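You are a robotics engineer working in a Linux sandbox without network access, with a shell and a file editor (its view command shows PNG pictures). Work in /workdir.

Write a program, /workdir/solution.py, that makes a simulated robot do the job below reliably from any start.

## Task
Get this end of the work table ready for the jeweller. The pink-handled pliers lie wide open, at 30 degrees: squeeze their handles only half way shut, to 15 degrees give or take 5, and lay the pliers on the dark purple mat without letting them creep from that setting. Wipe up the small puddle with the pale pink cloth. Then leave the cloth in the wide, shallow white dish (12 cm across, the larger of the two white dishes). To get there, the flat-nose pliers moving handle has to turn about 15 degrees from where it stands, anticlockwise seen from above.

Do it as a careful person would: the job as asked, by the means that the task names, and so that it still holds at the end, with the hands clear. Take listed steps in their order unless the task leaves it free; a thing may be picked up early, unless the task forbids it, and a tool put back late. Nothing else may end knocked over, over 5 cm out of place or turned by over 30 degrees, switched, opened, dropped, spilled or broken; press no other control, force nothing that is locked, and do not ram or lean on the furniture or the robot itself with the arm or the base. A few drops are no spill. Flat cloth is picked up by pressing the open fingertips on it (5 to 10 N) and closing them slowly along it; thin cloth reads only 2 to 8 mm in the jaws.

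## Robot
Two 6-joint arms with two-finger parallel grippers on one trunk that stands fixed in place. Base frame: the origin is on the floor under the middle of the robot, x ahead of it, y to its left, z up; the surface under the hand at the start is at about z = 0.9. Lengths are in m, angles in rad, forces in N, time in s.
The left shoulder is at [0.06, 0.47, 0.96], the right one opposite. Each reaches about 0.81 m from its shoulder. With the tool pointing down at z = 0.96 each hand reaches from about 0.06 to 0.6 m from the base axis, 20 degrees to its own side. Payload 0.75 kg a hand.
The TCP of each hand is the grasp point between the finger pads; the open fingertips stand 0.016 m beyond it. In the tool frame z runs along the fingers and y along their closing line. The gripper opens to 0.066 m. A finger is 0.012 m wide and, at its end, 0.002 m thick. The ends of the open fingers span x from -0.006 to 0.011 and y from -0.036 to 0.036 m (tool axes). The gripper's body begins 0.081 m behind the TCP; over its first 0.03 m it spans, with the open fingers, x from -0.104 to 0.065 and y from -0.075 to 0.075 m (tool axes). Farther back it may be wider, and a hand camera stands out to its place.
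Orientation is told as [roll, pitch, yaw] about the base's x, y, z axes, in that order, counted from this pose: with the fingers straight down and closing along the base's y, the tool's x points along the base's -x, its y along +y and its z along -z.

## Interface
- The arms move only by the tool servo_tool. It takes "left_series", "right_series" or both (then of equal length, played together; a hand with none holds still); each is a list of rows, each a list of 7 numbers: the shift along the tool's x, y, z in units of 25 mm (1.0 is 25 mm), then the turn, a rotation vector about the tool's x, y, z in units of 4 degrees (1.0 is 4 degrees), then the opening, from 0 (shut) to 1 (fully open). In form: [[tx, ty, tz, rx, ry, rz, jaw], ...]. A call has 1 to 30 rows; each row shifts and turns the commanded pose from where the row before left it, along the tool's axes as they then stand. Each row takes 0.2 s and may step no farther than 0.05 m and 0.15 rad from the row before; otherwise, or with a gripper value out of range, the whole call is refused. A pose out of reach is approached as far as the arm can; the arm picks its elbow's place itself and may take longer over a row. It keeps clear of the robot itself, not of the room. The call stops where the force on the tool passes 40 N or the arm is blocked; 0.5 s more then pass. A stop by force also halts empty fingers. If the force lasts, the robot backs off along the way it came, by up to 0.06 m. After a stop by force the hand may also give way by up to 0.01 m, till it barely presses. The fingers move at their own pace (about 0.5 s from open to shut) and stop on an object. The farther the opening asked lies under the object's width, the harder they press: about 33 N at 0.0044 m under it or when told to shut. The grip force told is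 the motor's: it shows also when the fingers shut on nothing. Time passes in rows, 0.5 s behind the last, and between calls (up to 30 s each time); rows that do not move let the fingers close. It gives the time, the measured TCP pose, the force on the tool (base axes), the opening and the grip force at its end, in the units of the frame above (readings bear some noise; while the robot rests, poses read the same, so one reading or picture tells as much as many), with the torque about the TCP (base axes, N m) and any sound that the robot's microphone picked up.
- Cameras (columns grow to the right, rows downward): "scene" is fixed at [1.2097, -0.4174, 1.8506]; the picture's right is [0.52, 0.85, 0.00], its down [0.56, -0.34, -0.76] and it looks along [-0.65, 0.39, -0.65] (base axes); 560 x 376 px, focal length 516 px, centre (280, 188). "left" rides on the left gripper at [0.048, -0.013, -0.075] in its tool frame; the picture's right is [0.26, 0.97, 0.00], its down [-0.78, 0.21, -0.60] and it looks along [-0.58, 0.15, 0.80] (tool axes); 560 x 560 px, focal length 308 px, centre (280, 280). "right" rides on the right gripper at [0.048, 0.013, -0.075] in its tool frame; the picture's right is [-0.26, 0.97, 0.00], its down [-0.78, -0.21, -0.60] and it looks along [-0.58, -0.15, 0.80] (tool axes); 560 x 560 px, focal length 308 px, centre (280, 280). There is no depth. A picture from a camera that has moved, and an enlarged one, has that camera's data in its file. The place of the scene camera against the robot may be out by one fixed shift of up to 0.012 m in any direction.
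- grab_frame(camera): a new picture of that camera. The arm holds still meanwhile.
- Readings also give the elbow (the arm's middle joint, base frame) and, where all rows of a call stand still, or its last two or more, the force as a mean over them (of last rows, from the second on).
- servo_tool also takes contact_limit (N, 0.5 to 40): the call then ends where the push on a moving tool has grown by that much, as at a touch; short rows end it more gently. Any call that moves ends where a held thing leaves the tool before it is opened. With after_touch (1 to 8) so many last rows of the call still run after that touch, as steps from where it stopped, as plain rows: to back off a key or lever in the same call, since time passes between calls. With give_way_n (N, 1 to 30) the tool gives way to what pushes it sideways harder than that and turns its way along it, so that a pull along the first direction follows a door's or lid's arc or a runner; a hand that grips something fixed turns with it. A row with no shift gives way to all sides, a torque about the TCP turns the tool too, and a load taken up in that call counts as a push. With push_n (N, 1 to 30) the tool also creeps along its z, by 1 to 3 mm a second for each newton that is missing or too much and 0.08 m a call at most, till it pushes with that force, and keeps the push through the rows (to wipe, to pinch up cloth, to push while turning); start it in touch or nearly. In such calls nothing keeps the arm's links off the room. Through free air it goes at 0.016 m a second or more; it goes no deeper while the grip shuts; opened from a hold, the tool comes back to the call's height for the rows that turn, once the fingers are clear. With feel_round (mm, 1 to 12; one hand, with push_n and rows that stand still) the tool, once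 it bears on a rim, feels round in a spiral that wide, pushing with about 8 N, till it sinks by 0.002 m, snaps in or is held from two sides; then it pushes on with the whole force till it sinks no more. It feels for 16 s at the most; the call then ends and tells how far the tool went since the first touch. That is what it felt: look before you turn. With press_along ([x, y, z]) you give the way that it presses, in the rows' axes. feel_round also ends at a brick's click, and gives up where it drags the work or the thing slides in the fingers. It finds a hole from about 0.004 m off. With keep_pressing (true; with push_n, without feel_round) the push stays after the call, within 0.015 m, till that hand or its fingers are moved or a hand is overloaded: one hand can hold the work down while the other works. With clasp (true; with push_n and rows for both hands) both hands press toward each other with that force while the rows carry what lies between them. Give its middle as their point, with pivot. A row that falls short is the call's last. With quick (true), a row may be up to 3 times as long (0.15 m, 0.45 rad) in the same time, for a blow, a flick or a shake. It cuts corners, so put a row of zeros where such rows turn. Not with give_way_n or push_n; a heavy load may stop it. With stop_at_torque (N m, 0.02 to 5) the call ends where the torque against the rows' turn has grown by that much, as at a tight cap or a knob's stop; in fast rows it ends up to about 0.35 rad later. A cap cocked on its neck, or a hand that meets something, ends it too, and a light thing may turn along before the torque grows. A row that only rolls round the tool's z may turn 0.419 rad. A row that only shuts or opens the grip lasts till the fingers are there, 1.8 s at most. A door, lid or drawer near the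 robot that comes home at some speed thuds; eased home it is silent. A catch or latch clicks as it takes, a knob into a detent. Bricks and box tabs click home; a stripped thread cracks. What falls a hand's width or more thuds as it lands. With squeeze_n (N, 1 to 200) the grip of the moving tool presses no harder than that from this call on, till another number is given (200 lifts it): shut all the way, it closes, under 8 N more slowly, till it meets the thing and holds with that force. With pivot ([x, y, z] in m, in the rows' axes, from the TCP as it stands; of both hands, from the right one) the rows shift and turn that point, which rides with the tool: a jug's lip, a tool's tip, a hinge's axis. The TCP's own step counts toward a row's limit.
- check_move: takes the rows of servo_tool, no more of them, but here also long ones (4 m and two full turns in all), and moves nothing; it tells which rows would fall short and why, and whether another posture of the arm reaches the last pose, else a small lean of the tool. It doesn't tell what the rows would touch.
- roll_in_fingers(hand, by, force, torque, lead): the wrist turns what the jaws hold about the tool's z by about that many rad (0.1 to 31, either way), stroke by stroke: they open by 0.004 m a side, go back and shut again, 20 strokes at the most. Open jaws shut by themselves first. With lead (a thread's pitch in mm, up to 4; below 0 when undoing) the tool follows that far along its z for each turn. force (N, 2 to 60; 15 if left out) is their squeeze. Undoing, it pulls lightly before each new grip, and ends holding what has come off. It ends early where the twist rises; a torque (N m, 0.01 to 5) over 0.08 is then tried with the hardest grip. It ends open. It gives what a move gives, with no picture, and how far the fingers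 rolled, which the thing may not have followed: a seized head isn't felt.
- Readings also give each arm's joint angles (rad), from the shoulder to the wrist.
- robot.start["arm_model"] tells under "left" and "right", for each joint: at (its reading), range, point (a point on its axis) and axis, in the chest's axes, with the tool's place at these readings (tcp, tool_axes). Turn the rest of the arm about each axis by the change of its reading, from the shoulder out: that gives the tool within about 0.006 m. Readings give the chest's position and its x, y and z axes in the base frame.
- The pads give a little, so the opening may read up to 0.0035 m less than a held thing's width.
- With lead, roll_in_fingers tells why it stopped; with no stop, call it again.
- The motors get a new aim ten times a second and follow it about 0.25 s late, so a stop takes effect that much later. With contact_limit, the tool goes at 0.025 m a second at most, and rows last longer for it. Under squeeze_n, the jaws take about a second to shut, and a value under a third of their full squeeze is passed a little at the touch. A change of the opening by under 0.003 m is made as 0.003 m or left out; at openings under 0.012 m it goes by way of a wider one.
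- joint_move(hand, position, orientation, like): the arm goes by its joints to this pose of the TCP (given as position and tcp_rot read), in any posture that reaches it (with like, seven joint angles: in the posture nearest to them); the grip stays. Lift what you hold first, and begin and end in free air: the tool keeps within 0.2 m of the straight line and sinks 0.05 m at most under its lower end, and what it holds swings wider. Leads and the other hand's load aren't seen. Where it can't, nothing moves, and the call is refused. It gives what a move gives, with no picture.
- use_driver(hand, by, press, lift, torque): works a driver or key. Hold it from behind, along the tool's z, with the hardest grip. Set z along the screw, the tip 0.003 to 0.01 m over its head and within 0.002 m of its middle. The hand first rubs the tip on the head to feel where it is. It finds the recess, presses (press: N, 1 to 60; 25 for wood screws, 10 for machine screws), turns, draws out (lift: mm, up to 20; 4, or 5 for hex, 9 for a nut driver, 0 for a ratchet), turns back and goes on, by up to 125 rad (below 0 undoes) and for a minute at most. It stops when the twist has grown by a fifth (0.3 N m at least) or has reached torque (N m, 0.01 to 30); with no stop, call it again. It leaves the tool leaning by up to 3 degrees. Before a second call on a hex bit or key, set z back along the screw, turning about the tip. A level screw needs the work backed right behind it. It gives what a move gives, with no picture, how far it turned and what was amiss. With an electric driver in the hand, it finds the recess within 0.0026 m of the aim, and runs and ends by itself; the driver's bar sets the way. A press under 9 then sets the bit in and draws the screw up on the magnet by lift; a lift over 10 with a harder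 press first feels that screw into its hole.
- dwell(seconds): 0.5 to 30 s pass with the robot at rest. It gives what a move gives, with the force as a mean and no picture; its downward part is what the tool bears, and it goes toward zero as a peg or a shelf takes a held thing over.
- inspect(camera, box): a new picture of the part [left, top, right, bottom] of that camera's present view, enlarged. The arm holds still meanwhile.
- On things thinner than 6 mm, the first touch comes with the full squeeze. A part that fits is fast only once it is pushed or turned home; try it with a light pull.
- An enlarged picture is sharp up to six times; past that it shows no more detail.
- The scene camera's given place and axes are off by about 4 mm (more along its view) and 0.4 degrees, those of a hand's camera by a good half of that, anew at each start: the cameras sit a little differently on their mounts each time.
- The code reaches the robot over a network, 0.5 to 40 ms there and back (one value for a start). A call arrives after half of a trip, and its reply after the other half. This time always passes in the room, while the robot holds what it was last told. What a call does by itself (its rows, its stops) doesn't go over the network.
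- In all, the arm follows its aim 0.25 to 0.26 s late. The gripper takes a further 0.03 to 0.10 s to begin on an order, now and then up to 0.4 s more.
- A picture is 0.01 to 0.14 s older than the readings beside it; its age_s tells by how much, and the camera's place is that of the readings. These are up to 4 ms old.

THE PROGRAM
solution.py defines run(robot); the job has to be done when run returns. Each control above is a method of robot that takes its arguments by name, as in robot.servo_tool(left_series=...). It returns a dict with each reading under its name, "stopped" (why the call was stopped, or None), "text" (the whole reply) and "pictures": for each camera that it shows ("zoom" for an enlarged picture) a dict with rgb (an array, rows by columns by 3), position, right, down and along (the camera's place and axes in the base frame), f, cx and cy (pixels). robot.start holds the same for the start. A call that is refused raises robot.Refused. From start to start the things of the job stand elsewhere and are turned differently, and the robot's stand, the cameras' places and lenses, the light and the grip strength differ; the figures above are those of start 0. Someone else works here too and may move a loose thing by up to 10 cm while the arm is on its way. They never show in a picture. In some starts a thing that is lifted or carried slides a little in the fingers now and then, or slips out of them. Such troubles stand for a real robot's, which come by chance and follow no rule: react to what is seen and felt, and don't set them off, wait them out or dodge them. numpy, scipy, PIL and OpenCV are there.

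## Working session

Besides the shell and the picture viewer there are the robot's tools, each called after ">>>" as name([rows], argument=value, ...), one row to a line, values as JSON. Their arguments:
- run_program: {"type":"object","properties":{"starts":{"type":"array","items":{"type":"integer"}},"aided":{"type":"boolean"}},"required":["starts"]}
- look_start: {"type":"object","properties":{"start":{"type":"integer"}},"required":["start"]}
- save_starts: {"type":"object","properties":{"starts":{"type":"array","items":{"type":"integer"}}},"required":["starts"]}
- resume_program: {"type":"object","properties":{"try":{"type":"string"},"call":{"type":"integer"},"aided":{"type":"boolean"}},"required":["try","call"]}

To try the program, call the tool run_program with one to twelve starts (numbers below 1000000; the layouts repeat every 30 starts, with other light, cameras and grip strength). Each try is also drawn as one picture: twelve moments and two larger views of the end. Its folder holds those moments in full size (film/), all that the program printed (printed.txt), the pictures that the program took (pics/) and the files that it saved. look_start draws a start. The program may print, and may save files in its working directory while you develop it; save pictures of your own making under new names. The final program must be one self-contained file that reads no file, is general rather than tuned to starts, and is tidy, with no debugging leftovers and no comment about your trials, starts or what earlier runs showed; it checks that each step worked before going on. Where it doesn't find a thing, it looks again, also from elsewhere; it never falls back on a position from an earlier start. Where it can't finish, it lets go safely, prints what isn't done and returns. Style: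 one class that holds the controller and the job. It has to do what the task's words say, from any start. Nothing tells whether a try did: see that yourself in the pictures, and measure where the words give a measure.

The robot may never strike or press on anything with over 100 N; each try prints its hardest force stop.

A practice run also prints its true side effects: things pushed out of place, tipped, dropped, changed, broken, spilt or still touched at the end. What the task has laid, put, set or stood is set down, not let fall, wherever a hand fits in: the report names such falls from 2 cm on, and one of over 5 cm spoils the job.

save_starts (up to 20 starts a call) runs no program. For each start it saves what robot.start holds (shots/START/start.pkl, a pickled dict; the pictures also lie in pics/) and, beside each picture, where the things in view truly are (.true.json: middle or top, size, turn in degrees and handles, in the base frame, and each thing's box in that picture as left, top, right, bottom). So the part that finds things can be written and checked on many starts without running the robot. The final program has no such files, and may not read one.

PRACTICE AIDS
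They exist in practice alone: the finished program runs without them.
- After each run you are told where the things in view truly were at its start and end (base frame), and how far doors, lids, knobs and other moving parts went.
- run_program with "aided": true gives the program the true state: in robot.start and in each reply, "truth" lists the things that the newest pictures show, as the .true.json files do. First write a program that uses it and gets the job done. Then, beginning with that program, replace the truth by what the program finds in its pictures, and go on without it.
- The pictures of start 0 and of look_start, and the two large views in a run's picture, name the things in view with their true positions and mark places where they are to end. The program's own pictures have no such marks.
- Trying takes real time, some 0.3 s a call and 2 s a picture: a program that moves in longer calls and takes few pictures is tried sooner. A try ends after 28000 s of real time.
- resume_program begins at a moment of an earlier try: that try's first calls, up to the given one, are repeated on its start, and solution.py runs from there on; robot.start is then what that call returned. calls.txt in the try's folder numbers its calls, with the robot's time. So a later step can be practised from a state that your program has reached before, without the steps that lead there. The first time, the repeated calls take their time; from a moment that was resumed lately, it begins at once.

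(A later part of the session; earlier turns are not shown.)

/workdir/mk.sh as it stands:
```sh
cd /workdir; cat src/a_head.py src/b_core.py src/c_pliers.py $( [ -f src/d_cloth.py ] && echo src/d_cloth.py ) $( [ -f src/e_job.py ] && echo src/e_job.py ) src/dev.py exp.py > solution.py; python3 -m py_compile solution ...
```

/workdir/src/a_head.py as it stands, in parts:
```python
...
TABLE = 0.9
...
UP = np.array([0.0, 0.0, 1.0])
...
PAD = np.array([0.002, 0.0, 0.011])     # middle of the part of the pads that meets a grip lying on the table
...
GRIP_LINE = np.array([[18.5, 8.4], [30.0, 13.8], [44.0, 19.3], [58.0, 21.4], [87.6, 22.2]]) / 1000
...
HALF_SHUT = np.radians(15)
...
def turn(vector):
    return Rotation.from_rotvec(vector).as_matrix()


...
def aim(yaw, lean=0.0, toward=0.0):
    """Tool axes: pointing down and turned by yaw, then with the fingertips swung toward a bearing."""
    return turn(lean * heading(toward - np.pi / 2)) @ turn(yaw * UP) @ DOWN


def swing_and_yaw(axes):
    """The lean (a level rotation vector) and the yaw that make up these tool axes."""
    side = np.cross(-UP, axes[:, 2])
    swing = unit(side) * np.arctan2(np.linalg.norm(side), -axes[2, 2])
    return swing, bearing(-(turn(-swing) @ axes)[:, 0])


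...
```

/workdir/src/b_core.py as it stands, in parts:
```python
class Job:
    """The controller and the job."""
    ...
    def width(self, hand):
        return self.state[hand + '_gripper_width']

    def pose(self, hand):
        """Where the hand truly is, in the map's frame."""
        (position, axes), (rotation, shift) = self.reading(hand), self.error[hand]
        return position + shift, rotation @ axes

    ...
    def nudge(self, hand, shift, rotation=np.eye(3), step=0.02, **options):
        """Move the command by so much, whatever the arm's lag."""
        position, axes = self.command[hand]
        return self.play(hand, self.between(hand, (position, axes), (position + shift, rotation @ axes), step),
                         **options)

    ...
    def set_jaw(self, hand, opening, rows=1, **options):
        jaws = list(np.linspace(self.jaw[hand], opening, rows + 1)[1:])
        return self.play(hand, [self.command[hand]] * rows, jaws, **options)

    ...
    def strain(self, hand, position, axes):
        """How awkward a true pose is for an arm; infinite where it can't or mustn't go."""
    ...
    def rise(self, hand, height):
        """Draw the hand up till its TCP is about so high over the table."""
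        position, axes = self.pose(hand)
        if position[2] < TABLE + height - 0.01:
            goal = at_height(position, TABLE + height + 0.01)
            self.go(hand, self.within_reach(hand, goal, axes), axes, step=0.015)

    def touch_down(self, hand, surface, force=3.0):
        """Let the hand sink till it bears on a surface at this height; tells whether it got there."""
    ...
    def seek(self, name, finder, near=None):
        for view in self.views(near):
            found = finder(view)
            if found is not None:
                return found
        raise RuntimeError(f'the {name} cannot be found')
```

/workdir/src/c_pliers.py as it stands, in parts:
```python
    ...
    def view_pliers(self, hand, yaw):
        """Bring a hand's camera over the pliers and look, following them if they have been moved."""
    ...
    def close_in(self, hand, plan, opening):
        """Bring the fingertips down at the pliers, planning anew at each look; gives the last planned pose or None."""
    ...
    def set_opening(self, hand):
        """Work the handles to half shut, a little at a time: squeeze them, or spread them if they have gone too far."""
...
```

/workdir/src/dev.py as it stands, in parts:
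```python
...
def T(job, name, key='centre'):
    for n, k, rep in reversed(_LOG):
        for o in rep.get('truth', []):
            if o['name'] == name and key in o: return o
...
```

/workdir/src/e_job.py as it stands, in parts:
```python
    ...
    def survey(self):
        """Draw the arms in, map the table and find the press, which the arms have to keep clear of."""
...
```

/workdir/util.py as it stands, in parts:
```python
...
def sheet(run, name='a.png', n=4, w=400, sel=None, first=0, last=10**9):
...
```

>>> run_program(starts=[15], aided=true)

```text
start 15: the program crashed; ended at 225 s after 193 calls; force stops 0; side effects: work mat was pushed out of place; picture: runs/015_start15/film.png
truly, at the start (base frame, m): flat-nose pliers moving handle middle [0.532, -0.059, 0.905], turned to 30.0 degrees (shut 0.0, open 30.0); flat-nose pliers middle [0.49, -0.064, 0.905], turned -90.0 degrees; bead mat top [0.336, -0.122, 0.904], turned -152.0 degrees; polishing cloth middle [0.388, 0.106, 0.901], its own corners [[0.461, 0.185, 0.902], [0.314, 0.179, 0.902], [0.316, 0.032, 0.901], [0.463, 0.039, 0.901]], 100% lying open; drip dish top [0.625, 0.264, 0.904], turned 75.0 degrees; plain ring middle [0.42, 0.23, 0.903], turned 180.0 degrees; bead mat middle [0.336, -0.122, 0.902], turned -152.0 degrees; plain ring middle [0.47, 0.23, 0.903], turned 180.0 degrees; ring reducing press ram middle [0.47, 0.41, 1.037], slid to -0.0 (shut 0.0, open 0.046); ring reducing press lever middle [0.5, 0.384, 1.203], turned to -0.0 degrees (shut 0.0, open 65.0); drip dish middle [0.625, 0.264, 0.911], turned 75.0 degrees
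truly, at the end (base frame, m): flat-nose pliers moving handle middle [0.261, -0.179, 0.909], turned to 4.1 degrees (shut 0.0, open 30.0); flat-nose pliers middle [0.288, -0.192, 0.909], turned 32.0 degrees; bead mat top [0.279, -0.18, 0.904], turned -148.0 degrees; polishing cloth middle [0.388, 0.106, 0.901], its own corners [[0.461, 0.185, 0.901], [0.314, 0.179, 0.902], [0.316, 0.032, 0.901], [0.463, 0.039, 0.901]], 100% lying open; drip dish top [0.625, 0.264, 0.904], turned 75.0 degrees; bead mat middle [0.279, -0.18, 0.902], turned -148.0 degrees; ring reducing press ram middle [0.47, 0.41, 1.037], slid to -0.0 (shut 0.0, open 0.046); ring reducing press lever middle [0.5, 0.384, 1.203], turned to -0.0 degrees (shut 0.0, open 65.0); plain ring middle [0.42, 0.23, 0.903], turned 180.0 degrees; bead sorting tray middle [0.605, 0.48, 0.91], turned 180.0 degrees; plain ring middle [0.47, 0.23, 0.903], turned 180.0 degrees
truly, parts that move: flat-nose pliers moving handle turns from 0 (shut) to 30 (open) degrees: 30 at the start, 4.1 to 30 on the way, 4.1 at the end; ring reducing press ram slides from 0 (shut) to 46 (open) mm: -0 at the start, -0 to -0 on the way, -0 at the end; ring reducing press lever turns from 0 (shut) to 65 (open) degrees: -0 at the start, -0 to -0 on the way, -0 at the end; composing table clasps drawer slides from 0 (shut) to 668 (open) mm: 0 at the start, 0 to 0 on the way, 0 at the end; composing table chains drawer slides from 0 (shut) to 668 (open) mm: 0 at the start, 0 to 0 on the way, 0 at the end
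Traceback (most recent call last):
  File "solution.py", line 1369, in run
    main(_Rec(robot))
    ~~~~^^^^^^^^^^^^^
  File "solution.py", line 1388, in main
    j.tend_pliers()
    ~~~~~~~~~~~~~^^
  File "solution.py", line 1131, in tend_pliers
    raise RuntimeError('the pliers could not be brought half shut onto the mat')
RuntimeError: the pliers could not be brought half shut onto the mat
```

```bash
cd /workdir && cut -c1-210 runs/015_start15/dev.txt | head -90
```

```text
[2s #2] travel left 0 gap 1000
[7s #5] travel right 0 gap 1000
[9s #9] press [465.  411.1 900. ]
[9s #9] CKPT survey call 8
[9s #11] TEND False 17.1 False
[12s #12] travel right 0 gap 403
[16s #15] look right 0.74 True error [-2.3 -2.7  4.7] [-9.   0.3  1.3]
[16s #15]    pliers (array([493.1, -92.2, 905. ,  75.4,  29.8]), np.float64(0.992), 0.93, np.float64(1.0)) TRUE [0.5, -0.088, 0.905] open 30.0 yaw -90.0 tilt 0
[19s #16] close_in p [496.1 -80.4 941.3] swing [15.9 -4.8] yaw -104.6 F [-23.1, -16.6, -5.3] w 66.1 g 0.0 TRUE piv [0.5, -0.088, 0.905] open 30.0 yaw -90.0 tilt 0
[19s #17]    pliers (array([492.3, -92.1, 905. ,  75.3,  29.5]), np.float64(0.998), 0.95, np.float64(0.98)) TRUE [0.5, -0.088, 0.905] open 30.0 yaw -90.0 tilt 0
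[24s #22] close_in p [497.4 -78.4 926.8] swing [17.3 -4.4] yaw -105.1 F [-13.0, -11.4, -4.6] w 66.1 g 0.1 TRUE piv [0.5, -0.088, 0.905] open 30.0 yaw -90.0 tilt 0
[24s #23]    pliers (array([492.5, -92. , 905. ,  75.2,  29.6]), np.float64(0.995), 0.95, np.float64(0.98)) TRUE [0.5, -0.088, 0.905] open 30.0 yaw -90.0 tilt 0
[29s #25] touch: gap 12.0 sunk 10.8 [7.1, 2.3, 8.2]
[30s #26] touch: gap 1.4 sunk 0.0 [14.5, 7.4, 11.0]
[30s #26] landed True p [499.1 -76.9 916.5] swing [18.5 -5.3] yaw -104.6 F [14.5, 7.4, 11.0] w 66.1 g 0.1 TRUE piv [0.5, -0.088, 0.905] open 30.0 yaw -90.0 tilt 0
[30s #27]    pliers (array([492.7, -91.5, 905. ,  75.2,  29.7]), np.float64(1.005), 0.95, np.float64(0.98)) TRUE [0.5, -0.088, 0.905] open 30.0 yaw -90.0 tilt 0
[30s #27]    along 27.4 slack 0.0 target 51.1
[32s #28] squeezed p [497.6 -75.3 916.8] swing [18.5 -5.2] yaw -104.5 F [1.4, 1.3, 7.5] w 51.1 g 1.0 TRUE piv [0.5, -0.089, 0.905] open 17.5 yaw -98.0 tilt 0
[32s #29]    pliers (array([492.4, -92.4, 905. ,  73.1,  17.2]), np.float64(0.998), 0.95, np.float64(0.98)) TRUE [0.5, -0.089, 0.905] open 17.5 yaw -98.0 tilt 0
[33s #30]    along 29.3 slack 2.9 target 49.5
[34s #31] squeezed p [497.9 -75.3 916.5] swing [18.6 -5.3] yaw -104.7 F [7.0, 3.9, 9.7] w 49.3 g 1.7 TRUE piv [0.5, -0.089, 0.905] open 17.3 yaw -98.0 tilt 0
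[34s #32]    pliers (array([492.2, -92.2, 905. ,  73.2,  16.9]), np.float64(0.999), 0.94, np.float64(0.98)) TRUE [0.5, -0.089, 0.905] open 17.3 yaw -98.0 tilt 0
[36s #33]    along 29.2 slack 1.5 target 47.9
[37s #34] squeezed p [498.3 -75.6 916.3] swing [18.8 -5.3] yaw -104.9 F [7.5, 4.4, 8.8] w 47.9 g 0.1 TRUE piv [0.5, -0.089, 0.905] open 16.4 yaw -99.0 tilt 0
[37s #35]    pliers (array([492.5, -92.1, 905. ,  73.1,  15.9]), np.float64(0.999), 0.94, np.float64(0.98)) TRUE [0.5, -0.089, 0.905] open 16.4 yaw -99.0 tilt 0
[41s #38] travel right 0 gap 404
[42s #41] look right 0.69 True error [-2.1 -2.6  4.6] [-8.9  0.2  0.8]
[42s #41]    pliers (array([493. , -92.9, 905. ,  73.4,  15.9]), np.float64(0.993), 0.94, np.float64(1.0)) TRUE [0.5, -0.089, 0.905] open 16.3 yaw -99.0 tilt 0
[42s #41] TEND True 0.9 False
[45s #42] travel right 0 gap 407
[46s #45] look right 0.68 True error [-2.5 -2.5  4.7] [-8.7  0.5 -0.1]
[46s #45]    pliers (array([492.4, -92.8, 905. ,  73.4,  15.9]), np.float64(0.996), 0.93, np.float64(1.0)) TRUE [0.5, -0.089, 0.905] open 16.3 yaw -99.0 tilt 0
[46s #45] travel right 0 gap 413
[51s #47] close_in p [481.3 -50.5 951. ] swing [24.   0.7] yaw -87.2 F [3.8, 3.7, 6.8] w 65.8 g 0.1 TRUE piv [0.5, -0.089, 0.905] open 16.3 yaw -99.0 tilt 0
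[51s #48]    pliers (array([493.3, -93.7, 905. ,  73.8,  15.6]), np.float64(0.985), 0.89, np.float64(0.8)) TRUE [0.5, -0.089, 0.905] open 16.3 yaw -99.0 tilt 0
[56s #50] close_in p [482.9 -53.2 927.8] swing [23.7  1. ] yaw -87.5 F [-11.7, -8.7, 0.0] w 65.8 g 0.1 TRUE piv [0.5, -0.089, 0.905] open 16.3 yaw -99.0 tilt 0
[56s #51]    pliers (array([493.5, -92.9, 905. ,  73.7,  15.7]), np.float64(1.002), 0.88, np.float64(0.78)) TRUE [0.5, -0.089, 0.905] open 16.3 yaw -99.0 tilt 0
[62s #53] touch: gap 13.4 sunk 12.6 [-0.4, -0.8, 7.6]
[63s #54] touch: gap 0.9 sunk 0.1 [6.5, 3.2, 11.8]
[63s #54] landed True p [484.1 -53.1 915.4] swing [24.6  1.4] yaw -87.4 F [6.5, 3.2, 11.8] w 33.9 g 1.0 TRUE piv [0.5, -0.089, 0.905] open 16.3 yaw -99.0 tilt 0
[66s #56] gripped p [482.4 -52.5 915.2] swing [24.4  1.7] yaw -86.9 F [-18.5, -13.2, 2.5] w 13.6 g 22.5 TRUE piv [0.496, -0.089, 0.905] open 17.7 yaw -100.0 tilt 0
[68s #57] lifted p [481.5 -54.7 933.6] swing [23.2  2.4] yaw -86.7 F [-19.3, -14.5, -5.3] w 13.6 g 22.5 TRUE piv [0.496, -0.091, 0.923] open 17.4 yaw -100.0 tilt 1
[79s #59] over p [ 328.  -153.   925.9] swing [-19.9  17. ] yaw 47.1 F [15.0, 15.2, -2.1] w 13.6 g 21.9 TRUE piv [0.36, -0.118, 0.91] open 18.2 yaw 33.0 tilt 6
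[79s #60]    mat by hand [ 324.8 -164.2  904.    13.2] TRUE [0.279, -0.185, 0.904] -149.0
[82s #61] over p [ 316.5 -188.2  928.5] swing [-15.5  21. ] yaw 33.0 F [15.5, 15.5, -2.2] w 13.6 g 23.0 TRUE piv [0.356, -0.16, 0.912] open 18.2 yaw 19.0 tilt 7
[82s #62]    mat by hand [ 303.1 -178.9  904.    19.7] TRUE [0.279, -0.185, 0.904] -149.0
[83s #63] over p [ 297.8 -204.6  930.3] swing [-17.5  19.5] yaw 38.8 F [16.2, 12.5, -1.8] w 13.6 g 21.6 TRUE piv [0.334, -0.174, 0.914] open 18.3 yaw 25.0 tilt 7
[83s #64]    mat by hand [ 279.2 -189.3  904.    23.4] TRUE [0.279, -0.185, 0.904] -149.0
[88s #66] touch: gap 16.6 sunk 6.6 [7.9, 8.7, 2.7]
[91s #67] touch: gap 9.9 sunk 5.3 [3.7, 3.5, 3.8]
[92s #68] touch: gap 4.5 sunk 3.0 [5.6, 5.3, 7.5]
[94s #69] touch: gap 1.4 sunk 0.2 [4.4, 5.4, 6.7]
[94s #69] set p [ 297.3 -202.8  920. ] swing [-14.9  17.8] yaw 39.9 F [4.4, 5.4, 6.7] w 13.3 g 22.2 TRUE piv [0.334, -0.171, 0.909] open 18.3 yaw 26.0 tilt 3
[95s #70] open p [ 295.5 -200.9  919.9] swing [-14.7  17.9] yaw 40.0 F [5.1, 7.1, 9.3] w 31.8 g 0.0 TRUE piv [0.336, -0.173, 0.909] open 17.9 yaw 26.0 tilt 0
[97s #72] travel right 0 gap 496
[99s #75] look right 0.64 True error [-0.7 -2.3  4.6] [-9.3 -3.   0.7]
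[99s #75]    pliers (array([ 327.5, -179.5,  909. ,  196.8,   17.4]), np.float64(0.985), 0.96, np.float64(1.0)) TRUE [0.336, -0.173, 0.909] open 17.9 yaw 26.0 tilt 0
[99s #76]    mat by hand [ 271.8 -195.9  904.    30.6] TRUE [0.281, -0.19, 0.904] -149.0
[99s #76] TEND True 2.4 False
[103s #77] travel right 0 gap 508
[104s #80] look right 0.7 True error [-0.8 -2.1  4.8] [-9.8 -2.7  1.3]
[104s #80]    pliers (array([ 327.1, -179.1,  909. ,  196.9,   17.5]), np.float64(0.981), 0.94, np.float64(1.0)) TRUE [0.336, -0.173, 0.909] open 17.9 yaw 26.0 tilt 0
[108s #81] close_in p [ 283.3 -169.9  957.8] swing [ 0.4 -0.1] yaw -3.0 F [2.6, 1.4, 7.3] w 66.1 g 0.1 TRUE piv [0.336, -0.173, 0.909] open 17.9 yaw 26.0 tilt 0
[108s #82]    pliers (array([ 326.8, -179.2,  909. ,  196.9,   17.8]), np.float64(0.997), 0.94, np.float64(0.92)) TRUE [0.336, -0.173, 0.909] open 17.9 yaw 26.0 tilt 0
[112s #83] close_in p [ 282.7 -169.5  939.4] swing [ 0.2 -0.1] yaw -3.4 F [2.7, 0.9, 6.0] w 66.1 g 0.1 TRUE piv [0.336, -0.173, 0.909] open 17.9 yaw 26.0 tilt 0
[112s #84]    pliers (array([ 327. , -179.3,  909. ,  196.8,   17.8]), np.float64(1.0), 0.94, np.float64(0.82)) TRUE [0.336, -0.173, 0.909] open 17.9 yaw 26.0 tilt 0
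[118s #86] touch: gap 15.6 sunk 17.0 [2.8, 3.5, 13.6]
[119s #87] touch: gap -1.4 sunk -0.1 [-1.5, -0.5, 6.0]
[119s #87] landed True p [ 282.4 -168.6  918.7] swing [ 0.5 -0.3] yaw -3.6 F [-1.5, -0.5, 6.0] w 33.9 g 0.1 TRUE piv [0.336, -0.173, 0.909] open 17.9 yaw 26.0 tilt 0
[122s #89] gripped p [ 282.1 -169.8  918.4] swing [ 0.2 -0.2] yaw -3.5 F [4.8, 3.2, 9.5] w 14.0 g 23.6 TRUE piv [0.337, -0.167, 0.909] open 10.7 yaw 26.0 tilt 0
[124s #90] lifted p [ 279.6 -173.3  932.4] swing [-2.1  1.3] yaw -3.6 F [0.3, -1.4, -9.9] w 13.6 g 22.3 TRUE piv [0.334, -0.174, 0.922] open 10.7 yaw 23.0 tilt 2
[125s #91] over p [ 244.9 -186.7  933.9] swing [-1.5  0.8] yaw 9.9 F [10.0, 12.9, 0.4] w 13.6 g 22.8 TRUE piv [0.299, -0.176, 0.924] open 10.7 yaw 37.0 tilt 1
[125s #92]    mat by hand [ 271.4 -188.5  904.    31. ] TRUE [0.282, -0.181, 0.904] -149.0
[130s #95] touch: gap 14.9 sunk 4.2 [5.6, 7.2, 3.8]
[133s #96] touch: gap 10.7 sunk 4.9 [1.2, 2.1, 6.0]
[135s #97] touch: gap 5.8 sunk 4.2 [0.0, -0.5, 6.9]
[136s #98] touch: gap 1.6 sunk 0.7 [2.3, 2.8, 8.0]
[136s #98] set p [ 245.9 -175.4  920.9] swing [ 2.4 -1.1] yaw 11.0 F [2.3, 2.8, 8.0] w 13.6 g 21.8 TRUE piv [0.3, -0.164, 0.913] open 11.1 yaw 37.0 tilt 3
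[139s #99] open p [ 245.7 -175.1  919.5] swing [ 2.4 -1.1] yaw 11.0 F [-2.0, -2.9, 2.6] w 31.8 g 0.0 TRUE piv [0.3, -0.163, 0.909] open 11.2 yaw 37.0 tilt 0
[141s #101] travel right 0 gap 529
[142s #104] look right 0.64 True error [-0.9 -2.2  4.6] [-10.8  -1.9   1.1]
[142s #104]    pliers (array([ 290.6, -168.5,  909. ,  211.3,   10.8]), np.float64(0.981), 0.96, np.float64(1.0)) TRUE [0.3, -0.163, 0.909] open 11.2 yaw 37.0 tilt 0
[142s #105]    mat by hand [ 270.3 -186.9  904.    31.1] TRUE [0.282, -0.181, 0.904] -149.0
[142s #105] TEND True 4.2 True
[145s #106] travel right 0 gap 517
[146s #109] look right 0.69 True error [-1.1 -2.4  4.4] [-11.5  -1.7   1.6]
[146s #109]    pliers (array([ 290.6, -168.5,  909. ,  211.2,   10.9]), np.float64(0.981), 0.96, np.float64(1.0)) TRUE [0.3, -0.163, 0.909] open 11.2 yaw 37.0 tilt 0
[149s #110] close_in p [ 257.3 -189.   956. ] swing [-0.2 -0.1] yaw 31.0 F [-0.1, 2.0, 7.7] w 65.8 g 0.1 TRUE piv [0.3, -0.163, 0.909] open 11.2 yaw 37.0 tilt 0
[149s #111]    pliers (array([ 290. , -168.6,  909. ,  211. ,   10.9]), np.float64(1.002), 0.96, np.float64(1.0)) TRUE [0.3, -0.163, 0.909] open 11.2 yaw 37.0 tilt 0
[151s #112] close_in p [ 257.3 -188.7  937.4] swing [-0.2 -0.1] yaw 30.9 F [2.6, 1.4, 6.2] w 65.8 g 0.1 TRUE piv [0.3, -0.163, 0.909] open 11.2 yaw 37.0 tilt 0
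```

```bash
cd /workdir && python3 -c "
from util import *
sheet('015_start15','a.png',n=4,w=450,sel=lambda i,m,k: i in (35,51,60,62,64,73,84,92))
"; cut -c1-210 runs/015_start15/dev.txt | sed -n 91,125p
```

```text
[151s #113]    pliers (array([ 289.7, -168.8,  909. ,  210.8,   10.9]), np.float64(1.004), 0.95, np.float64(1.0)) TRUE [0.3, -0.163, 0.909] open 11.2 yaw 37.0 tilt 0
[156s #115] touch: gap 15.9 sunk 11.9 [-0.2, 0.3, 8.2]
[158s #116] touch: gap 4.0 sunk 0.7 [0.3, 0.0, 9.5]
[158s #116] landed True p [ 256.9 -187.8  923.3] swing [ 0.1 -0.1] yaw 30.8 F [0.3, 0.0, 9.5] w 11.9 g 0.0 TRUE piv [0.301, -0.164, 0.909] open 11.3 yaw 37.0 tilt 0
[158s #117]    pliers (array([ 290.2, -169. ,  909. ,  210.7,   11.2]), np.float64(1.001), 0.92, np.float64(0.52)) TRUE [0.301, -0.164, 0.909] open 11.3 yaw 37.0 tilt 0
[158s #117]    along 46.3 slack 0.0 target 25.9
[159s #118] squeezed p [ 256.8 -187.9  923.2] swing [ 0.1 -0.2] yaw 30.8 F [-0.3, 0.1, 8.8] w 23.8 g 0.1 TRUE piv [0.299, -0.165, 0.909] open 30.0 yaw 45.0 tilt 0
[159s #119]    pliers (array([ 290.2, -170. ,  909. ,  209.9,   29.3]), np.float64(0.986), 0.99, np.float64(0.48)) TRUE [0.299, -0.165, 0.909] open 30.0 yaw 45.0 tilt 0
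[164s #122] travel right 0 gap 518
[164s #125] look right 0.64 True error [-0.6 -2.4  4.7] [-10.   -2.9   0.2]
[164s #125]    pliers (array([ 289.9, -171.1,  909. ,  210.3,   29.6]), np.float64(0.99), 0.97, np.float64(0.98)) TRUE [0.299, -0.165, 0.909] open 30.0 yaw 46.0 tilt 0
[164s #126]    mat by hand [ 271.1 -187.7  904.    30.6] TRUE [0.282, -0.181, 0.904] -149.0
[164s #126] TEND True 14.6 True
[167s #127] travel right 0 gap 519
[168s #130] look right 0.65 True error [-0.7 -2.3  4.7] [-10.3  -2.8   0.4]
[168s #130]    pliers (array([ 290. , -171. ,  909. ,  210.3,   29.5]), np.float64(0.989), 0.97, np.float64(0.98)) TRUE [0.299, -0.165, 0.909] open 30.0 yaw 46.0 tilt 0
[171s #131] close_in p [ 274.  -180.9  954.9] swing [-0.1  0.4] yaw 30.4 F [-0.2, 1.0, 5.3] w 66.1 g 0.1 TRUE piv [0.299, -0.165, 0.909] open 30.0 yaw 46.0 tilt 0
[171s #132]    pliers (array([ 289.8, -171. ,  909. ,  210.2,   29.5]), np.float64(1.003), 0.97, np.float64(0.98)) TRUE [0.299, -0.165, 0.909] open 30.0 yaw 46.0 tilt 0
[173s #133] close_in p [ 273.9 -181.3  936. ] swing [0.1 0.4] yaw 30.4 F [1.7, 2.3, 7.2] w 66.1 g 0.1 TRUE piv [0.299, -0.165, 0.909] open 30.0 yaw 46.0 tilt 0
[173s #134]    pliers (array([ 289.4, -171.2,  909. ,  210.2,   29.6]), np.float64(1.0), 0.96, np.float64(0.95)) TRUE [0.299, -0.165, 0.909] open 30.0 yaw 46.0 tilt 0
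[177s #136] touch: gap 15.5 sunk 15.3 [2.6, 3.2, 13.7]
[179s #137] touch: gap 0.2 sunk 0.0 [-1.2, 0.5, 7.0]
[179s #137] landed True p [ 274.  -181.   920.2] swing [0.2 0.3] yaw 30.3 F [-1.2, 0.5, 7.0] w 65.8 g 0.0 TRUE piv [0.3, -0.165, 0.909] open 30.0 yaw 46.0 tilt 0
[179s #138]    pliers (array([ 289.8, -170.9,  909. ,  210.3,   29.4]), np.float64(0.997), 0.95, np.float64(0.95)) TRUE [0.3, -0.165, 0.909] open 30.0 yaw 46.0 tilt 0
[179s #138]    along 26.7 slack 0.0 target 50.2
[180s #139] squeezed p [ 274.9 -181.7  920.3] swing [0.1 0.2] yaw 30.1 F [0.0, -2.0, 4.4] w 50.0 g 0.5 TRUE piv [0.302, -0.165, 0.909] open 20.0 yaw 41.0 tilt 0
[180s #140]    pliers (array([ 291.9, -172. ,  909. ,  210.5,   20.2]), np.float64(1.004), 0.94, np.float64(0.95)) TRUE [0.302, -0.165, 0.909] open 20.0 yaw 41.0 tilt 0
[180s #140]    along 28.6 slack 0.4 target 46.2
[182s #141] squeezed p [ 273.6 -182.4  922.1] swing [0.4 0.3] yaw 29.5 F [0.0, -3.7, 3.8] w 46.2 g 1.0 TRUE piv [0.302, -0.165, 0.909] open 16.7 yaw 40.0 tilt 0
[182s #142]    pliers (array([ 292.4, -172. ,  909. ,  211.8,   16.9]), np.float64(0.986), 0.93, np.float64(0.95)) TRUE [0.302, -0.165, 0.909] open 16.7 yaw 40.0 tilt 0
[183s #143]    along 30.4 slack -3.0 target 44.7
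[185s #144] squeezed p [ 270.2 -181.8  925.3] swing [1.6 0.5] yaw 28.0 F [2.9, 2.2, 9.1] w 44.8 g 0.0 TRUE piv [0.302, -0.165, 0.909] open 10.1 yaw 39.0 tilt 0
[185s #145]    pliers (array([ 293.3, -169.6,  909. ,  215.8,    9.2]), np.float64(0.944), 0.93, np.float64(0.92)) TRUE [0.302, -0.165, 0.909] open 10.1 yaw 39.0 tilt 0
[189s #148] travel right 0 gap 540
[189s #151] look right 0.39 False error [ -6.4 -16.5   4.7] [-64.6  18.   13.2]
```

View /workdir/v/a.png

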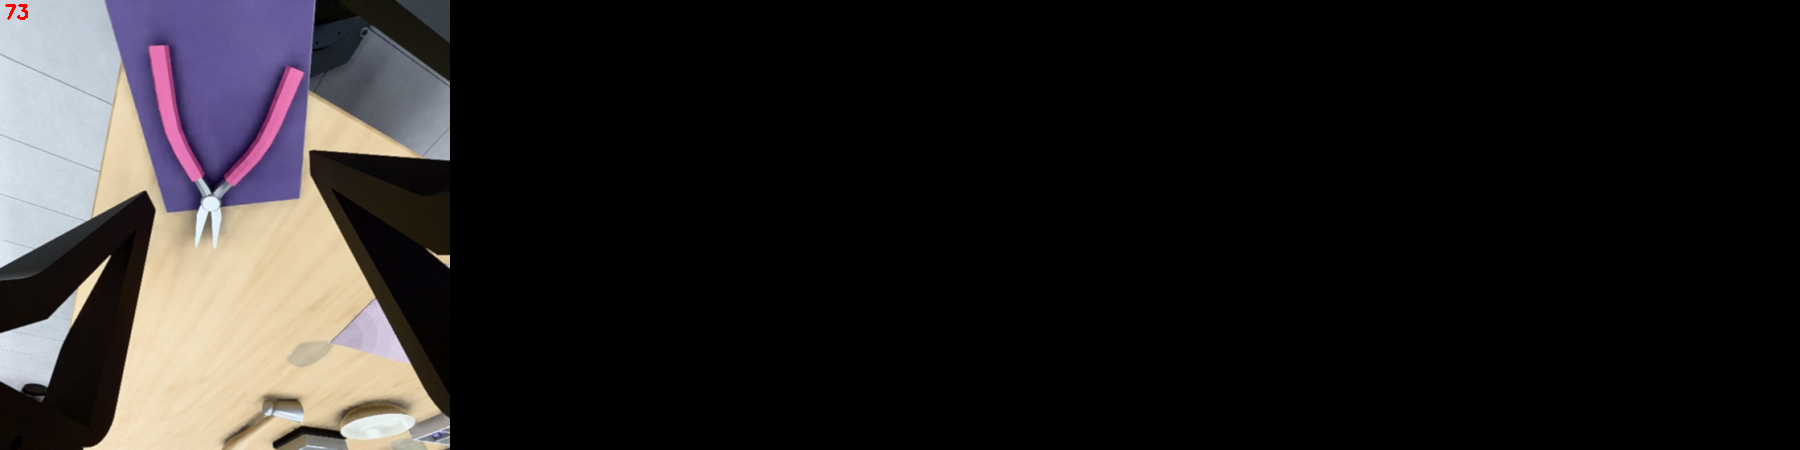

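```bash
cd /workdir && cat > exp.py <<'EOF'
def grip_test(j, side, x, ang, close='fast'):
    h = 'right'
    def plan(hand):
        base = j.pliers[3] + side * j.pliers[4] / 2
        y_curve = np.interp(x, GRIP_LINE[:, 0], GRIP_LINE[:, 1]); y_chord = np.interp(x, GRIP_LINE[[0, -1], 0], GRIP_LINE[[0, -1], 1])
        spot = j.pliers[:3] + turn(base * UP) @ np.array([x, side * (y_curve + y_chord) / 2, 0]); along = base + side * np.radians(ang)
        options = []
        for pitch in np.radians(np.arange(-36, 37, 4)):
            axes = aim(along + np.pi, pitch, along); position = spot - axes @ PAD
            options.append((j.strain(hand, position + 0.012 * UP, axes) + abs(pitch), position, axes))
        best = min(options, key=lambda o: o[0])
        return None if best[0] == np.inf else best[1:]
    def st():
        m = T(j, 'flat-nose pliers moving handle'); b = T(j, 'flat-nose pliers')
        return np.array([m['now'], b['yaw'], m['pivot'][0] * 1000, m['pivot'][1] * 1000, b['tilt']], float)
    if abs(j.pliers[4] - HALF_SHUT) > 0.09 and j.pliers[4] > HALF_SHUT:
        j.set_opening(h)
    step = j.close_in(h, plan, 0.034)
    if step is None:
        print(side, x, ang, 'no plan'); return
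    s0 = st(); ax = j.pose(h)[1]
    def rel(s):
        d = s - s0; d[2:4] = (ax.T @ np.r_[d[2:4], 0])[:2]; return d
    j.set_jaw(h, 0.019, rows=3); s1 = st()
    if close == 'fast': j.set_jaw(h, 0.0, rows=6)
    elif close == 'soft': j.set_jaw(h, 0.0, squeeze_n=6); j.set_jaw(h, 0.0, squeeze_n=200)
    elif close == 'one': j.set_jaw(h, 0.0)
    s2 = st(); w = j.width(h)
    j.nudge(h, 0.045 * UP, step=0.008); s3 = st(); w2 = j.width(h)
    j.nudge(h, -0.03 * UP, step=0.008); j.touch_down(h, TABLE, 2.0); s4 = st()
    j.set_jaw(h, 0.032, rows=4); s5 = st()
    j.rise(h, 0.055)
    j.log('GRIP', side, x, ang, close, f'open {s0[0]} w {w*1000:.1f} {w2*1000:.1f} pre', rel(s1)[[0,3]], 'grip', rel(s2)[:4], 'lift', rel(s3)[[0, 1, 4]], 'set', rel(s4)[0], 'open', rel(s5)[:2])
    j.view_pliers(h, swing_and_yaw(j.pose(h)[1])[1])
def main(robot):
    j = Job(robot)
    j.survey()
    j.mat = j.seek('mat', find_mat); j.pliers = j.seek('pliers', find_pliers)['pose']
    j.set_opening('right')
    for x, ang in ((0.044, 11), (0.044, 16), (0.037, 16), (0.051, 10), (0.028, 20)):
        for side in (1, -1):
            grip_test(j, side, x, ang)
EOF
sh mk.sh
```

```text
(no output)
```

>>> run_program(starts=[5,4], aided=true)

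```text
start 5: the program ran to its end; ended at 191 s after 157 calls; force stops 0; side effects: none; picture: runs/016_start5/film.png
truly, at the start (base frame, m): flat-nose pliers moving handle middle [0.532, -0.159, 0.905], turned to 30.0 degrees (shut 0.0, open 30.0); flat-nose pliers middle [0.491, -0.164, 0.905], turned -90.0 degrees; bead mat top [0.345, -0.273, 0.904], turned 176.0 degrees; polishing cloth middle [0.388, 0.007, 0.901], its own corners [[0.461, 0.085, 0.902], [0.314, 0.079, 0.902], [0.316, -0.068, 0.901], [0.463, -0.061, 0.901]], 100% lying open; drip dish top [0.612, 0.122, 0.904], turned -82.0 degrees; plain ring middle [0.42, 0.13, 0.903], turned -180.0 degrees; plain ring middle [0.47, 0.13, 0.903], turned -180.0 degrees; bead mat middle [0.345, -0.273, 0.902], turned 176.0 degrees; ring reducing press ram middle [0.47, 0.31, 1.037], slid to -0.0 (shut 0.0, open 0.046); ring reducing press lever middle [0.5, 0.284, 1.203], turned to -0.0 degrees (shut 0.0, open 65.0); drip dish middle [0.612, 0.122, 0.911], turned -82.0 degrees; glass bead middle [0.571, 0.323, 0.909], turned 161.0 degrees; glass bead middle [0.57, 0.339, 0.909], turned -178.0 degrees; glass bead middle [0.589, 0.322, 0.909], turned 176.0 degrees
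truly, at the end (base frame, m): flat-nose pliers moving handle middle [0.533, -0.159, 0.905], turned to 21.5 degrees (shut 0.0, open 30.0); flat-nose pliers middle [0.496, -0.169, 0.905], turned -90.0 degrees; polishing cloth middle [0.388, 0.007, 0.901], its own corners [[0.461, 0.085, 0.901], [0.314, 0.079, 0.902], [0.316, -0.068, 0.901], [0.463, -0.061, 0.901]], 100% lying open; drip dish top [0.612, 0.122, 0.904], turned -82.0 degrees; bead mat middle [0.345, -0.273, 0.902], turned 176.0 degrees; ring reducing press ram middle [0.47, 0.31, 1.037], slid to -0.0 (shut 0.0, open 0.046); chasing hammer middle [0.75, -0.019, 0.914], turned -176.0 degrees; plain ring middle [0.47, 0.13, 0.903], turned -180.0 degrees; drip dish middle [0.612, 0.122, 0.911], turned -82.0 degrees; plain ring middle [0.42, 0.13, 0.903], turned -180.0 degrees; ring reducing press lever middle [0.5, 0.284, 1.203], turned to -0.0 degrees (shut 0.0, open 65.0); glass bead middle [0.57, 0.455, 0.909], turned -175.0 degrees; glass bead middle [0.571, 0.439, 0.909], turned 175.0 degrees; glass bead middle [0.57, 0.396, 0.909], turned -177.0 degrees; glass bead middle [0.57, 0.381, 0.909], turned -161.0 degrees; glass bead middle [0.59, 0.437, 0.909], turned 166.0 degrees
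truly, parts that move: flat-nose pliers moving handle turns from 0 (shut) to 30 (open) degrees: 30 at the start, 8.8 to 30 on the way, 21.5 at the end; ring reducing press ram slides from 0 (shut) to 46 (open) mm: -0 at the start, -0 to -0 on the way, -0 at the end; ring reducing press lever turns from 0 (shut) to 65 (open) degrees: -0 at the start, -0 to -0 on the way, -0 at the end
solution.py:704: RuntimeWarning: invalid value encountered in arccos
  return balls, stretch, np.arccos(forearm @ axes[:, 2]), np.arctan2(hinge @ axes[:, 0], hinge @ axes[:, 1])
-1 0.037 16 no plan
1 0.051 10 no plan
-1 0.051 10 no plan
1 0.028 20 no plan
-1 0.028 20 no plan

start 4: the program ran to its end; ended at 221 s after 183 calls; force stops 0; side effects: none; picture: runs/016_start4/film.png
truly, at the start (base frame, m): flat-nose pliers moving handle middle [0.543, -0.238, 0.905], turned to 30.0 degrees (shut 0.0, open 30.0); flat-nose pliers middle [0.504, -0.222, 0.905], turned -119.0 degrees; bead mat top [0.36, -0.264, 0.904], turned 7.0 degrees; polishing cloth middle [0.388, -0.044, 0.901], its own corners [[0.461, 0.035, 0.902], [0.314, 0.029, 0.902], [0.316, -0.118, 0.901], [0.463, -0.111, 0.901]], 100% lying open; drip dish top [0.565, 0.126, 0.904], turned 176.0 degrees; plain ring middle [0.42, 0.08, 0.903], turned 180.0 degrees; bead mat middle [0.36, -0.264, 0.902], turned 7.0 degrees; plain ring middle [0.47, 0.08, 0.903], turned 180.0 degrees; ring reducing press ram middle [0.47, 0.26, 1.037], slid to -0.0 (shut 0.0, open 0.046); ring reducing press lever middle [0.5, 0.234, 1.203], turned to -0.0 degrees (shut 0.0, open 65.0); drip dish middle [0.565, 0.126, 0.911], turned 176.0 degrees; glass bead middle [0.571, 0.273, 0.909], turned 161.0 degrees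; glass bead middle [0.57, 0.289, 0.909], turned -178.0 degrees; glass bead middle [0.589, 0.271, 0.909], turned 176.0 degrees; glass bead middle [0.59, 0.288, 0.909], turned 156.0 degrees; glass bead middle [0.571, 0.313, 0.909], turned 157.0 degrees
truly, at the end (base frame, m): flat-nose pliers moving handle middle [0.535, -0.23, 0.905], turned to 8.3 degrees (shut 0.0, open 30.0); flat-nose pliers middle [0.503, -0.226, 0.905], turned -125.0 degrees; bead mat top [0.36, -0.264, 0.904], turned 7.0 degrees; polishing cloth middle [0.388, -0.044, 0.901], its own corners [[0.461, 0.035, 0.901], [0.314, 0.029, 0.902], [0.316, -0.118, 0.901], [0.463, -0.111, 0.901]], 100% lying open; drip dish top [0.565, 0.126, 0.904], turned 176.0 degrees; bead mat middle [0.36, -0.264, 0.902], turned 7.0 degrees; ring reducing press ram middle [0.47, 0.26, 1.037], slid to -0.0 (shut 0.0, open 0.046); plain ring middle [0.42, 0.08, 0.903], turned 180.0 degrees; plain ring middle [0.47, 0.08, 0.903], turned 180.0 degrees; ring reducing press lever middle [0.5, 0.234, 1.203], turned to -0.0 degrees (shut 0.0, open 65.0); chasing hammer middle [0.75, -0.07, 0.914], turned -176.0 degrees; drip dish middle [0.565, 0.126, 0.911], turned 176.0 degrees; glass bead middle [0.571, 0.33, 0.909], turned -161.0 degrees; glass bead middle [0.571, 0.313, 0.909], turned 157.0 degrees; glass bead middle [0.57, 0.289, 0.909], turned -178.0 degrees; bead sorting tray middle [0.605, 0.33, 0.91], turned 180.0 degrees
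truly, parts that move: flat-nose pliers moving handle turns from 0 (shut) to 30 (open) degrees: 30 at the start, 0.2 to 30 on the way, 8.3 at the end; ring reducing press ram slides from 0 (shut) to 46 (open) mm: -0 at the start, -0 to -0 on the way, -0 at the end; ring reducing press lever turns from 0 (shut) to 65 (open) degrees: -0 at the start, -0 to -0 on the way, -0 at the end
solution.py:704: RuntimeWarning: invalid value encountered in arccos
  return balls, stretch, np.arccos(forearm @ axes[:, 2]), np.arctan2(hinge @ axes[:, 0], hinge @ axes[:, 1])
-1 0.037 16 no plan
1 0.051 10 no plan
-1 0.051 10 no plan
1 0.028 20 no plan
-1 0.028 20 no plan
```

```bash
cd /workdir && grep -h "GRIP\|squeezed\|along" runs/016_start5/dev.txt runs/016_start4/dev.txt | cut -c1-220
```

```text
[27s #23]    along 27.0 slack 0.0 target 50.6
[28s #24] squeezed p [ 507.3 -159.2  916.4] swing [ 0.7 -0.3] yaw -105.2 F [0.4, 0.1, 6.4] w 51.0 g 0.8 TRUE piv [0.501, -0.188, 0.905] open 26.2 yaw -93.0 tilt 0
[28s #25]    along 26.1 slack 0.3 target 43.2
[30s #26] squeezed p [ 507.3 -159.7  916.2] swing [ 0.5 -0.3] yaw -105.2 F [-17.2, -11.0, 1.0] w 43.3 g 1.2 TRUE piv [0.501, -0.189, 0.905] open 11.0 yaw -99.0 tilt 0
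[58s #49] GRIP 1 0.044 11 fast open 11.0 w 13.4 13.4 pre [0. 0.] grip [-2.2 -3.  -1.  -0. ] lift [-1.6 -3.   2. ] set -1.9000000000000004 open [-1.9 -3. ]
[88s #73] GRIP -1 0.044 11 fast open 9.1 w 13.4 13.3 pre [2.4 3.6] grip [ 3.9  5.  -1.4  9.1] lift [3.8 6.  2. ] set 3.8000000000000007 open [3.6 6. ]
[120s #99] GRIP 1 0.044 16 fast open 12.7 w 13.4 13.4 pre [0.1 0. ] grip [2.7 3.  0.8 1.2] lift [2.6 3.  1. ] set 2.6000000000000014 open [2.7 3. ]
[151s #124] GRIP -1 0.044 16 fast open 15.4 w 13.4 13.3 pre [2.3 0. ] grip [ 3.7  0.  -0.3  1.4] lift [3.7 2.  2. ] set 3.700000000000001 open [3.7 1. ]
[181s #148] GRIP 1 0.037 16 fast open 19.1 w 12.7 12.7 pre [0. 0.] grip [ 2.5  3.   0.2 -1. ] lift [2.4 2.  1. ] set 2.3999999999999986 open [2.4 2. ]
[29s #24]    along 26.8 slack 0.0 target 50.3
[30s #25] squeezed p [ 494.6 -242.   916.1] swing [ 0.4 -0.1] yaw -132.9 F [1.3, 2.7, 12.6] w 50.4 g 1.4 TRUE piv [0.499, -0.245, 0.905] open 25.4 yaw -121.0 tilt 0
[30s #26]    along 26.9 slack -1.0 target 42.8
[32s #27] squeezed p [ 493.6 -240.8  915.9] swing [ 0.6 -0.1] yaw -132.8 F [5.7, 5.1, 16.7] w 41.2 g 2.1 TRUE piv [0.499, -0.247, 0.905] open 0.5 yaw -128.0 tilt 0
[62s #51] GRIP 1 0.044 11 fast open 0.5 w 13.4 13.4 pre [ 1.3 -0.9] grip [ 3.   0.   0.9 -4.9] lift [3. 0. 1.] set 3.0 open [3. 0.]
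[91s #74] GRIP -1 0.044 11 fast open 3.5 w 13.6 13.6 pre [-1.1 -0.6] grip [-3.3  1.  -0.4 -2.8] lift [-3.  1.  1.] set -2.9 open [-2.8  1. ]
[122s #101] GRIP 1 0.044 16 fast open 0.7 w 13.4 13.4 pre [0. 0.] grip [1.7 1.  0.  0. ] lift [1.7 1.  1. ] set 1.7 open [1.7 2. ]
[154s #128] GRIP -1 0.044 16 fast open 2.4 w 14.0 13.6 pre [-2.2  0. ] grip [-2.1  0.   0.2 -3.6] lift [ 0.1 -2.   1. ] set 0.5 open [ 1.2 -2. ]
[183s #152] GRIP 1 0.037 16 fast open 4.1 w 12.6 12.4 pre [ 1.4 -0.9] grip [ 4.5  2.  -0.5 -4.1] lift [4.4 1.  1. ] set 4.4 open [4.2 1. ]
```

```bash
cd /workdir && cat > exp.py <<'EOF'
def main(robot):
    j = Job(robot); h = 'right'
    def t(w, rows=1, **k):
        t0 = j.state['time_s']; w0 = j.width(h); j.set_jaw(h, w / 1000, rows=rows, **k)
        j.log(k, rows, f"{w0*1000:.1f} -> {w}: {j.width(h)*1000:.2f} in {j.state['time_s']-t0:.2f}s g {j.state[h+'_grip_force']}")
    for n in (200, 7, 4, 2, 1):
        t(66, squeeze_n=200); t(50, squeeze_n=n); t(43, squeeze_n=n); t(41.5, squeeze_n=n); t(20, squeeze_n=n); t(0, squeeze_n=n)
    t(66, squeeze_n=200)
    for w in (60, 59, 58, 57, 56, 55, 53, 51, 49, 46.5, 44, 41, 38): t(w)
    t(66); t(50, rows=16); t(43, rows=14); t(41.5, rows=3)
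    j.log(j.state['text'])
EOF
sh mk.sh
```

```text
(no output)
```

>>> run_program(starts=[4])

```text
start 4: the program ran to its end; ended at 60 s after 48 calls; force stops 0; side effects: none; picture: runs/017_start4/film.png
truly, at the start (base frame, m): flat-nose pliers moving handle middle [0.543, -0.238, 0.905], turned to 30.0 degrees (shut 0.0, open 30.0); flat-nose pliers middle [0.504, -0.222, 0.905], turned -119.0 degrees; bead mat top [0.36, -0.264, 0.904], turned 7.0 degrees; polishing cloth middle [0.388, -0.044, 0.901], its own corners [[0.461, 0.035, 0.902], [0.314, 0.029, 0.902], [0.316, -0.118, 0.901], [0.463, -0.111, 0.901]], 100% lying open; drip dish top [0.565, 0.126, 0.904], turned 176.0 degrees; plain ring middle [0.42, 0.08, 0.903], turned 180.0 degrees; bead mat middle [0.36, -0.264, 0.902], turned 7.0 degrees; plain ring middle [0.47, 0.08, 0.903], turned 180.0 degrees; ring reducing press ram middle [0.47, 0.26, 1.037], slid to -0.0 (shut 0.0, open 0.046); ring reducing press lever middle [0.5, 0.234, 1.203], turned to -0.0 degrees (shut 0.0, open 65.0); drip dish middle [0.565, 0.126, 0.911], turned 176.0 degrees; glass bead middle [0.571, 0.273, 0.909], turned 161.0 degrees; glass bead middle [0.57, 0.289, 0.909], turned -178.0 degrees; glass bead middle [0.589, 0.271, 0.909], turned 176.0 degrees; glass bead middle [0.59, 0.288, 0.909], turned 156.0 degrees; glass bead middle [0.571, 0.313, 0.909], turned 157.0 degrees
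truly, at the end (base frame, m): flat-nose pliers moving handle middle [0.543, -0.238, 0.905], turned to 30.0 degrees (shut 0.0, open 30.0); flat-nose pliers middle [0.504, -0.222, 0.905], turned -119.0 degrees; bead mat top [0.36, -0.264, 0.904], turned 7.0 degrees; polishing cloth middle [0.388, -0.044, 0.901], its own corners [[0.461, 0.035, 0.902], [0.314, 0.029, 0.902], [0.316, -0.118, 0.901], [0.463, -0.111, 0.901]], 100% lying open; drip dish top [0.565, 0.126, 0.904], turned 176.0 degrees; plain ring middle [0.42, 0.08, 0.903], turned 180.0 degrees; bead mat middle [0.36, -0.264, 0.902], turned 7.0 degrees; plain ring middle [0.47, 0.08, 0.903], turned 180.0 degrees; ring reducing press ram middle [0.47, 0.26, 1.037], slid to -0.0 (shut 0.0, open 0.046); ring reducing press lever middle [0.5, 0.234, 1.203], turned to -0.0 degrees (shut 0.0, open 65.0); drip dish middle [0.565, 0.126, 0.911], turned 176.0 degrees; glass bead middle [0.571, 0.273, 0.909], turned 161.0 degrees; glass bead middle [0.57, 0.289, 0.909], turned -178.0 degrees; glass bead middle [0.589, 0.271, 0.909], turned 176.0 degrees; glass bead middle [0.59, 0.288, 0.909], turned 156.0 degrees; glass bead middle [0.571, 0.313, 0.909], turned 157.0 degrees
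truly, parts that move: flat-nose pliers moving handle turns from 0 (shut) to 30 (open) degrees: 30 at the start, 30 to 30 on the way, 30 at the end; ring reducing press ram slides from 0 (shut) to 46 (open) mm: -0 at the start, -0 to -0 on the way, -0 at the end; ring reducing press lever turns from 0 (shut) to 65 (open) degrees: -0 at the start, -0 to -0 on the way, -0 at the end
```

```bash
cd /workdir && cat runs/017_start4/dev.txt | cut -c1-220 | head -60
```

```text
[1s #2] {'squeeze_n': 200} 1 66.0 -> 66: 66.00 in 0.80s g 0.1
[2s #3] {'squeeze_n': 200} 1 66.0 -> 50: 50.00 in 0.90s g 0.2
[3s #4] {'squeeze_n': 200} 1 50.0 -> 43: 43.00 in 0.90s g 0.1
[3s #5] {'squeeze_n': 200} 1 43.0 -> 41.5: 43.00 in 0.70s g 0.0
[4s #6] {'squeeze_n': 200} 1 43.0 -> 20: 20.00 in 0.90s g 0.1
[5s #7] {'squeeze_n': 200} 1 20.0 -> 0: 0.00 in 1.00s g 25.4
[6s #8] {'squeeze_n': 200} 1 0.0 -> 66: 66.00 in 1.10s g 0.0
[8s #9] {'squeeze_n': 7} 1 66.0 -> 50: 51.20 in 1.50s g 0.0
[9s #10] {'squeeze_n': 7} 1 51.2 -> 43: 42.20 in 1.00s g 0.1
[10s #11] {'squeeze_n': 7} 1 42.2 -> 41.5: 42.00 in 0.70s g 0.1
[12s #12] {'squeeze_n': 7} 1 42.0 -> 20: 21.20 in 2.10s g 0.1
[13s #13] {'squeeze_n': 7} 1 21.2 -> 0: 0.00 in 1.70s g 4.2
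[14s #14] {'squeeze_n': 200} 1 0.0 -> 66: 66.00 in 1.10s g 0.0
[16s #15] {'squeeze_n': 4} 1 66.0 -> 50: 51.20 in 1.60s g 0.1
[17s #16] {'squeeze_n': 4} 1 51.2 -> 43: 44.00 in 1.10s g 0.1
[18s #17] {'squeeze_n': 4} 1 44.0 -> 41.5: 40.00 in 0.70s g 0.1
[20s #18] {'squeeze_n': 4} 1 40.0 -> 20: 21.20 in 1.90s g 0.0
[21s #19] {'squeeze_n': 4} 1 21.2 -> 0: 0.00 in 1.70s g 4.6
[22s #20] {'squeeze_n': 200} 1 0.0 -> 66: 66.00 in 1.10s g 0.0
[24s #21] {'squeeze_n': 2} 1 66.0 -> 50: 51.20 in 1.50s g 0.1
[25s #22] {'squeeze_n': 2} 1 51.2 -> 43: 44.00 in 1.10s g 0.0
[26s #23] {'squeeze_n': 2} 1 44.0 -> 41.5: 40.00 in 1.30s g 0.0
[28s #24] {'squeeze_n': 2} 1 40.0 -> 20: 19.20 in 1.90s g 0.1
[30s #25] {'squeeze_n': 2} 1 19.2 -> 0: 0.40 in 1.50s g 0.0
[31s #26] {'squeeze_n': 200} 1 0.4 -> 66: 66.00 in 1.10s g 0.1
[32s #27] {'squeeze_n': 1} 1 66.0 -> 50: 48.00 in 1.50s g 0.0
[33s #28] {'squeeze_n': 1} 1 48.0 -> 43: 41.00 in 0.70s g 0.0
[34s #29] {'squeeze_n': 1} 1 41.0 -> 41.5: 41.00 in 0.80s g 0.1
[36s #30] {'squeeze_n': 1} 1 41.0 -> 20: 19.20 in 1.90s g 0.1
[37s #31] {'squeeze_n': 1} 1 19.2 -> 0: 0.20 in 1.50s g 0.1
[38s #32] {'squeeze_n': 200} 1 0.2 -> 66: 65.60 in 1.10s g 0.0
[39s #33] {} 1 65.6 -> 60: 59.60 in 0.90s g 0.0
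[40s #34] {} 1 59.6 -> 59: 59.60 in 0.70s g 0.1
[41s #35] {} 1 59.6 -> 58: 59.60 in 0.70s g 0.1
[42s #36] {} 1 59.6 -> 57: 56.80 in 1.30s g 0.1
[43s #37] {} 1 56.8 -> 56: 56.80 in 0.70s g 0.1
[43s #38] {} 1 56.8 -> 55: 56.80 in 0.70s g 0.1
[45s #39] {} 1 56.8 -> 53: 52.80 in 1.20s g 0.1
[45s #40] {} 1 52.8 -> 51: 52.80 in 0.70s g 0.1
[47s #41] {} 1 52.8 -> 49: 48.80 in 1.30s g 0.1
[48s #42] {} 1 48.8 -> 46.5: 45.60 in 1.20s g 0.1
[48s #43] {} 1 45.6 -> 44: 45.60 in 0.70s g 0.0
[49s #44] {} 1 45.6 -> 41: 40.80 in 0.90s g 0.0
[51s #45] {} 1 40.8 -> 38: 37.60 in 1.20s g 0.1
[52s #46] {} 1 37.6 -> 66: 65.60 in 0.90s g 0.1
[55s #47] {} 16 65.6 -> 50: 51.60 in 3.80s g 0.0
[59s #48] {} 14 51.6 -> 43: 42.80 in 3.30s g 0.1
[60s #49] {} 3 42.8 -> 41.5: 42.80 in 1.10s g 0.1
[60s #49] time_s: 59.7
left_position: [0.2894, 0.019, 1.0715]
left_tcp_rot: [0.009, 0.007, -0.004]
left_ft_force: [-0.9, 1.2, -0.8]
left_mean force: [-0.53, 0.81, -0.42]
left_moment: [0.01, 0.0, -0.01]
left_gripper_width: 0.066
left_grip_force: 0.1
left_joint angles: [1.1, 0.648, 0.0, 0.555, 0.003, 1.951, 1.096]
left_elbow: [0.1638, 0.266, 1.1628]
right_position: [0.2924, -0.2, 1.1298]
right_tcp_rot: [-0.009, 0.004, 0.004]
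```

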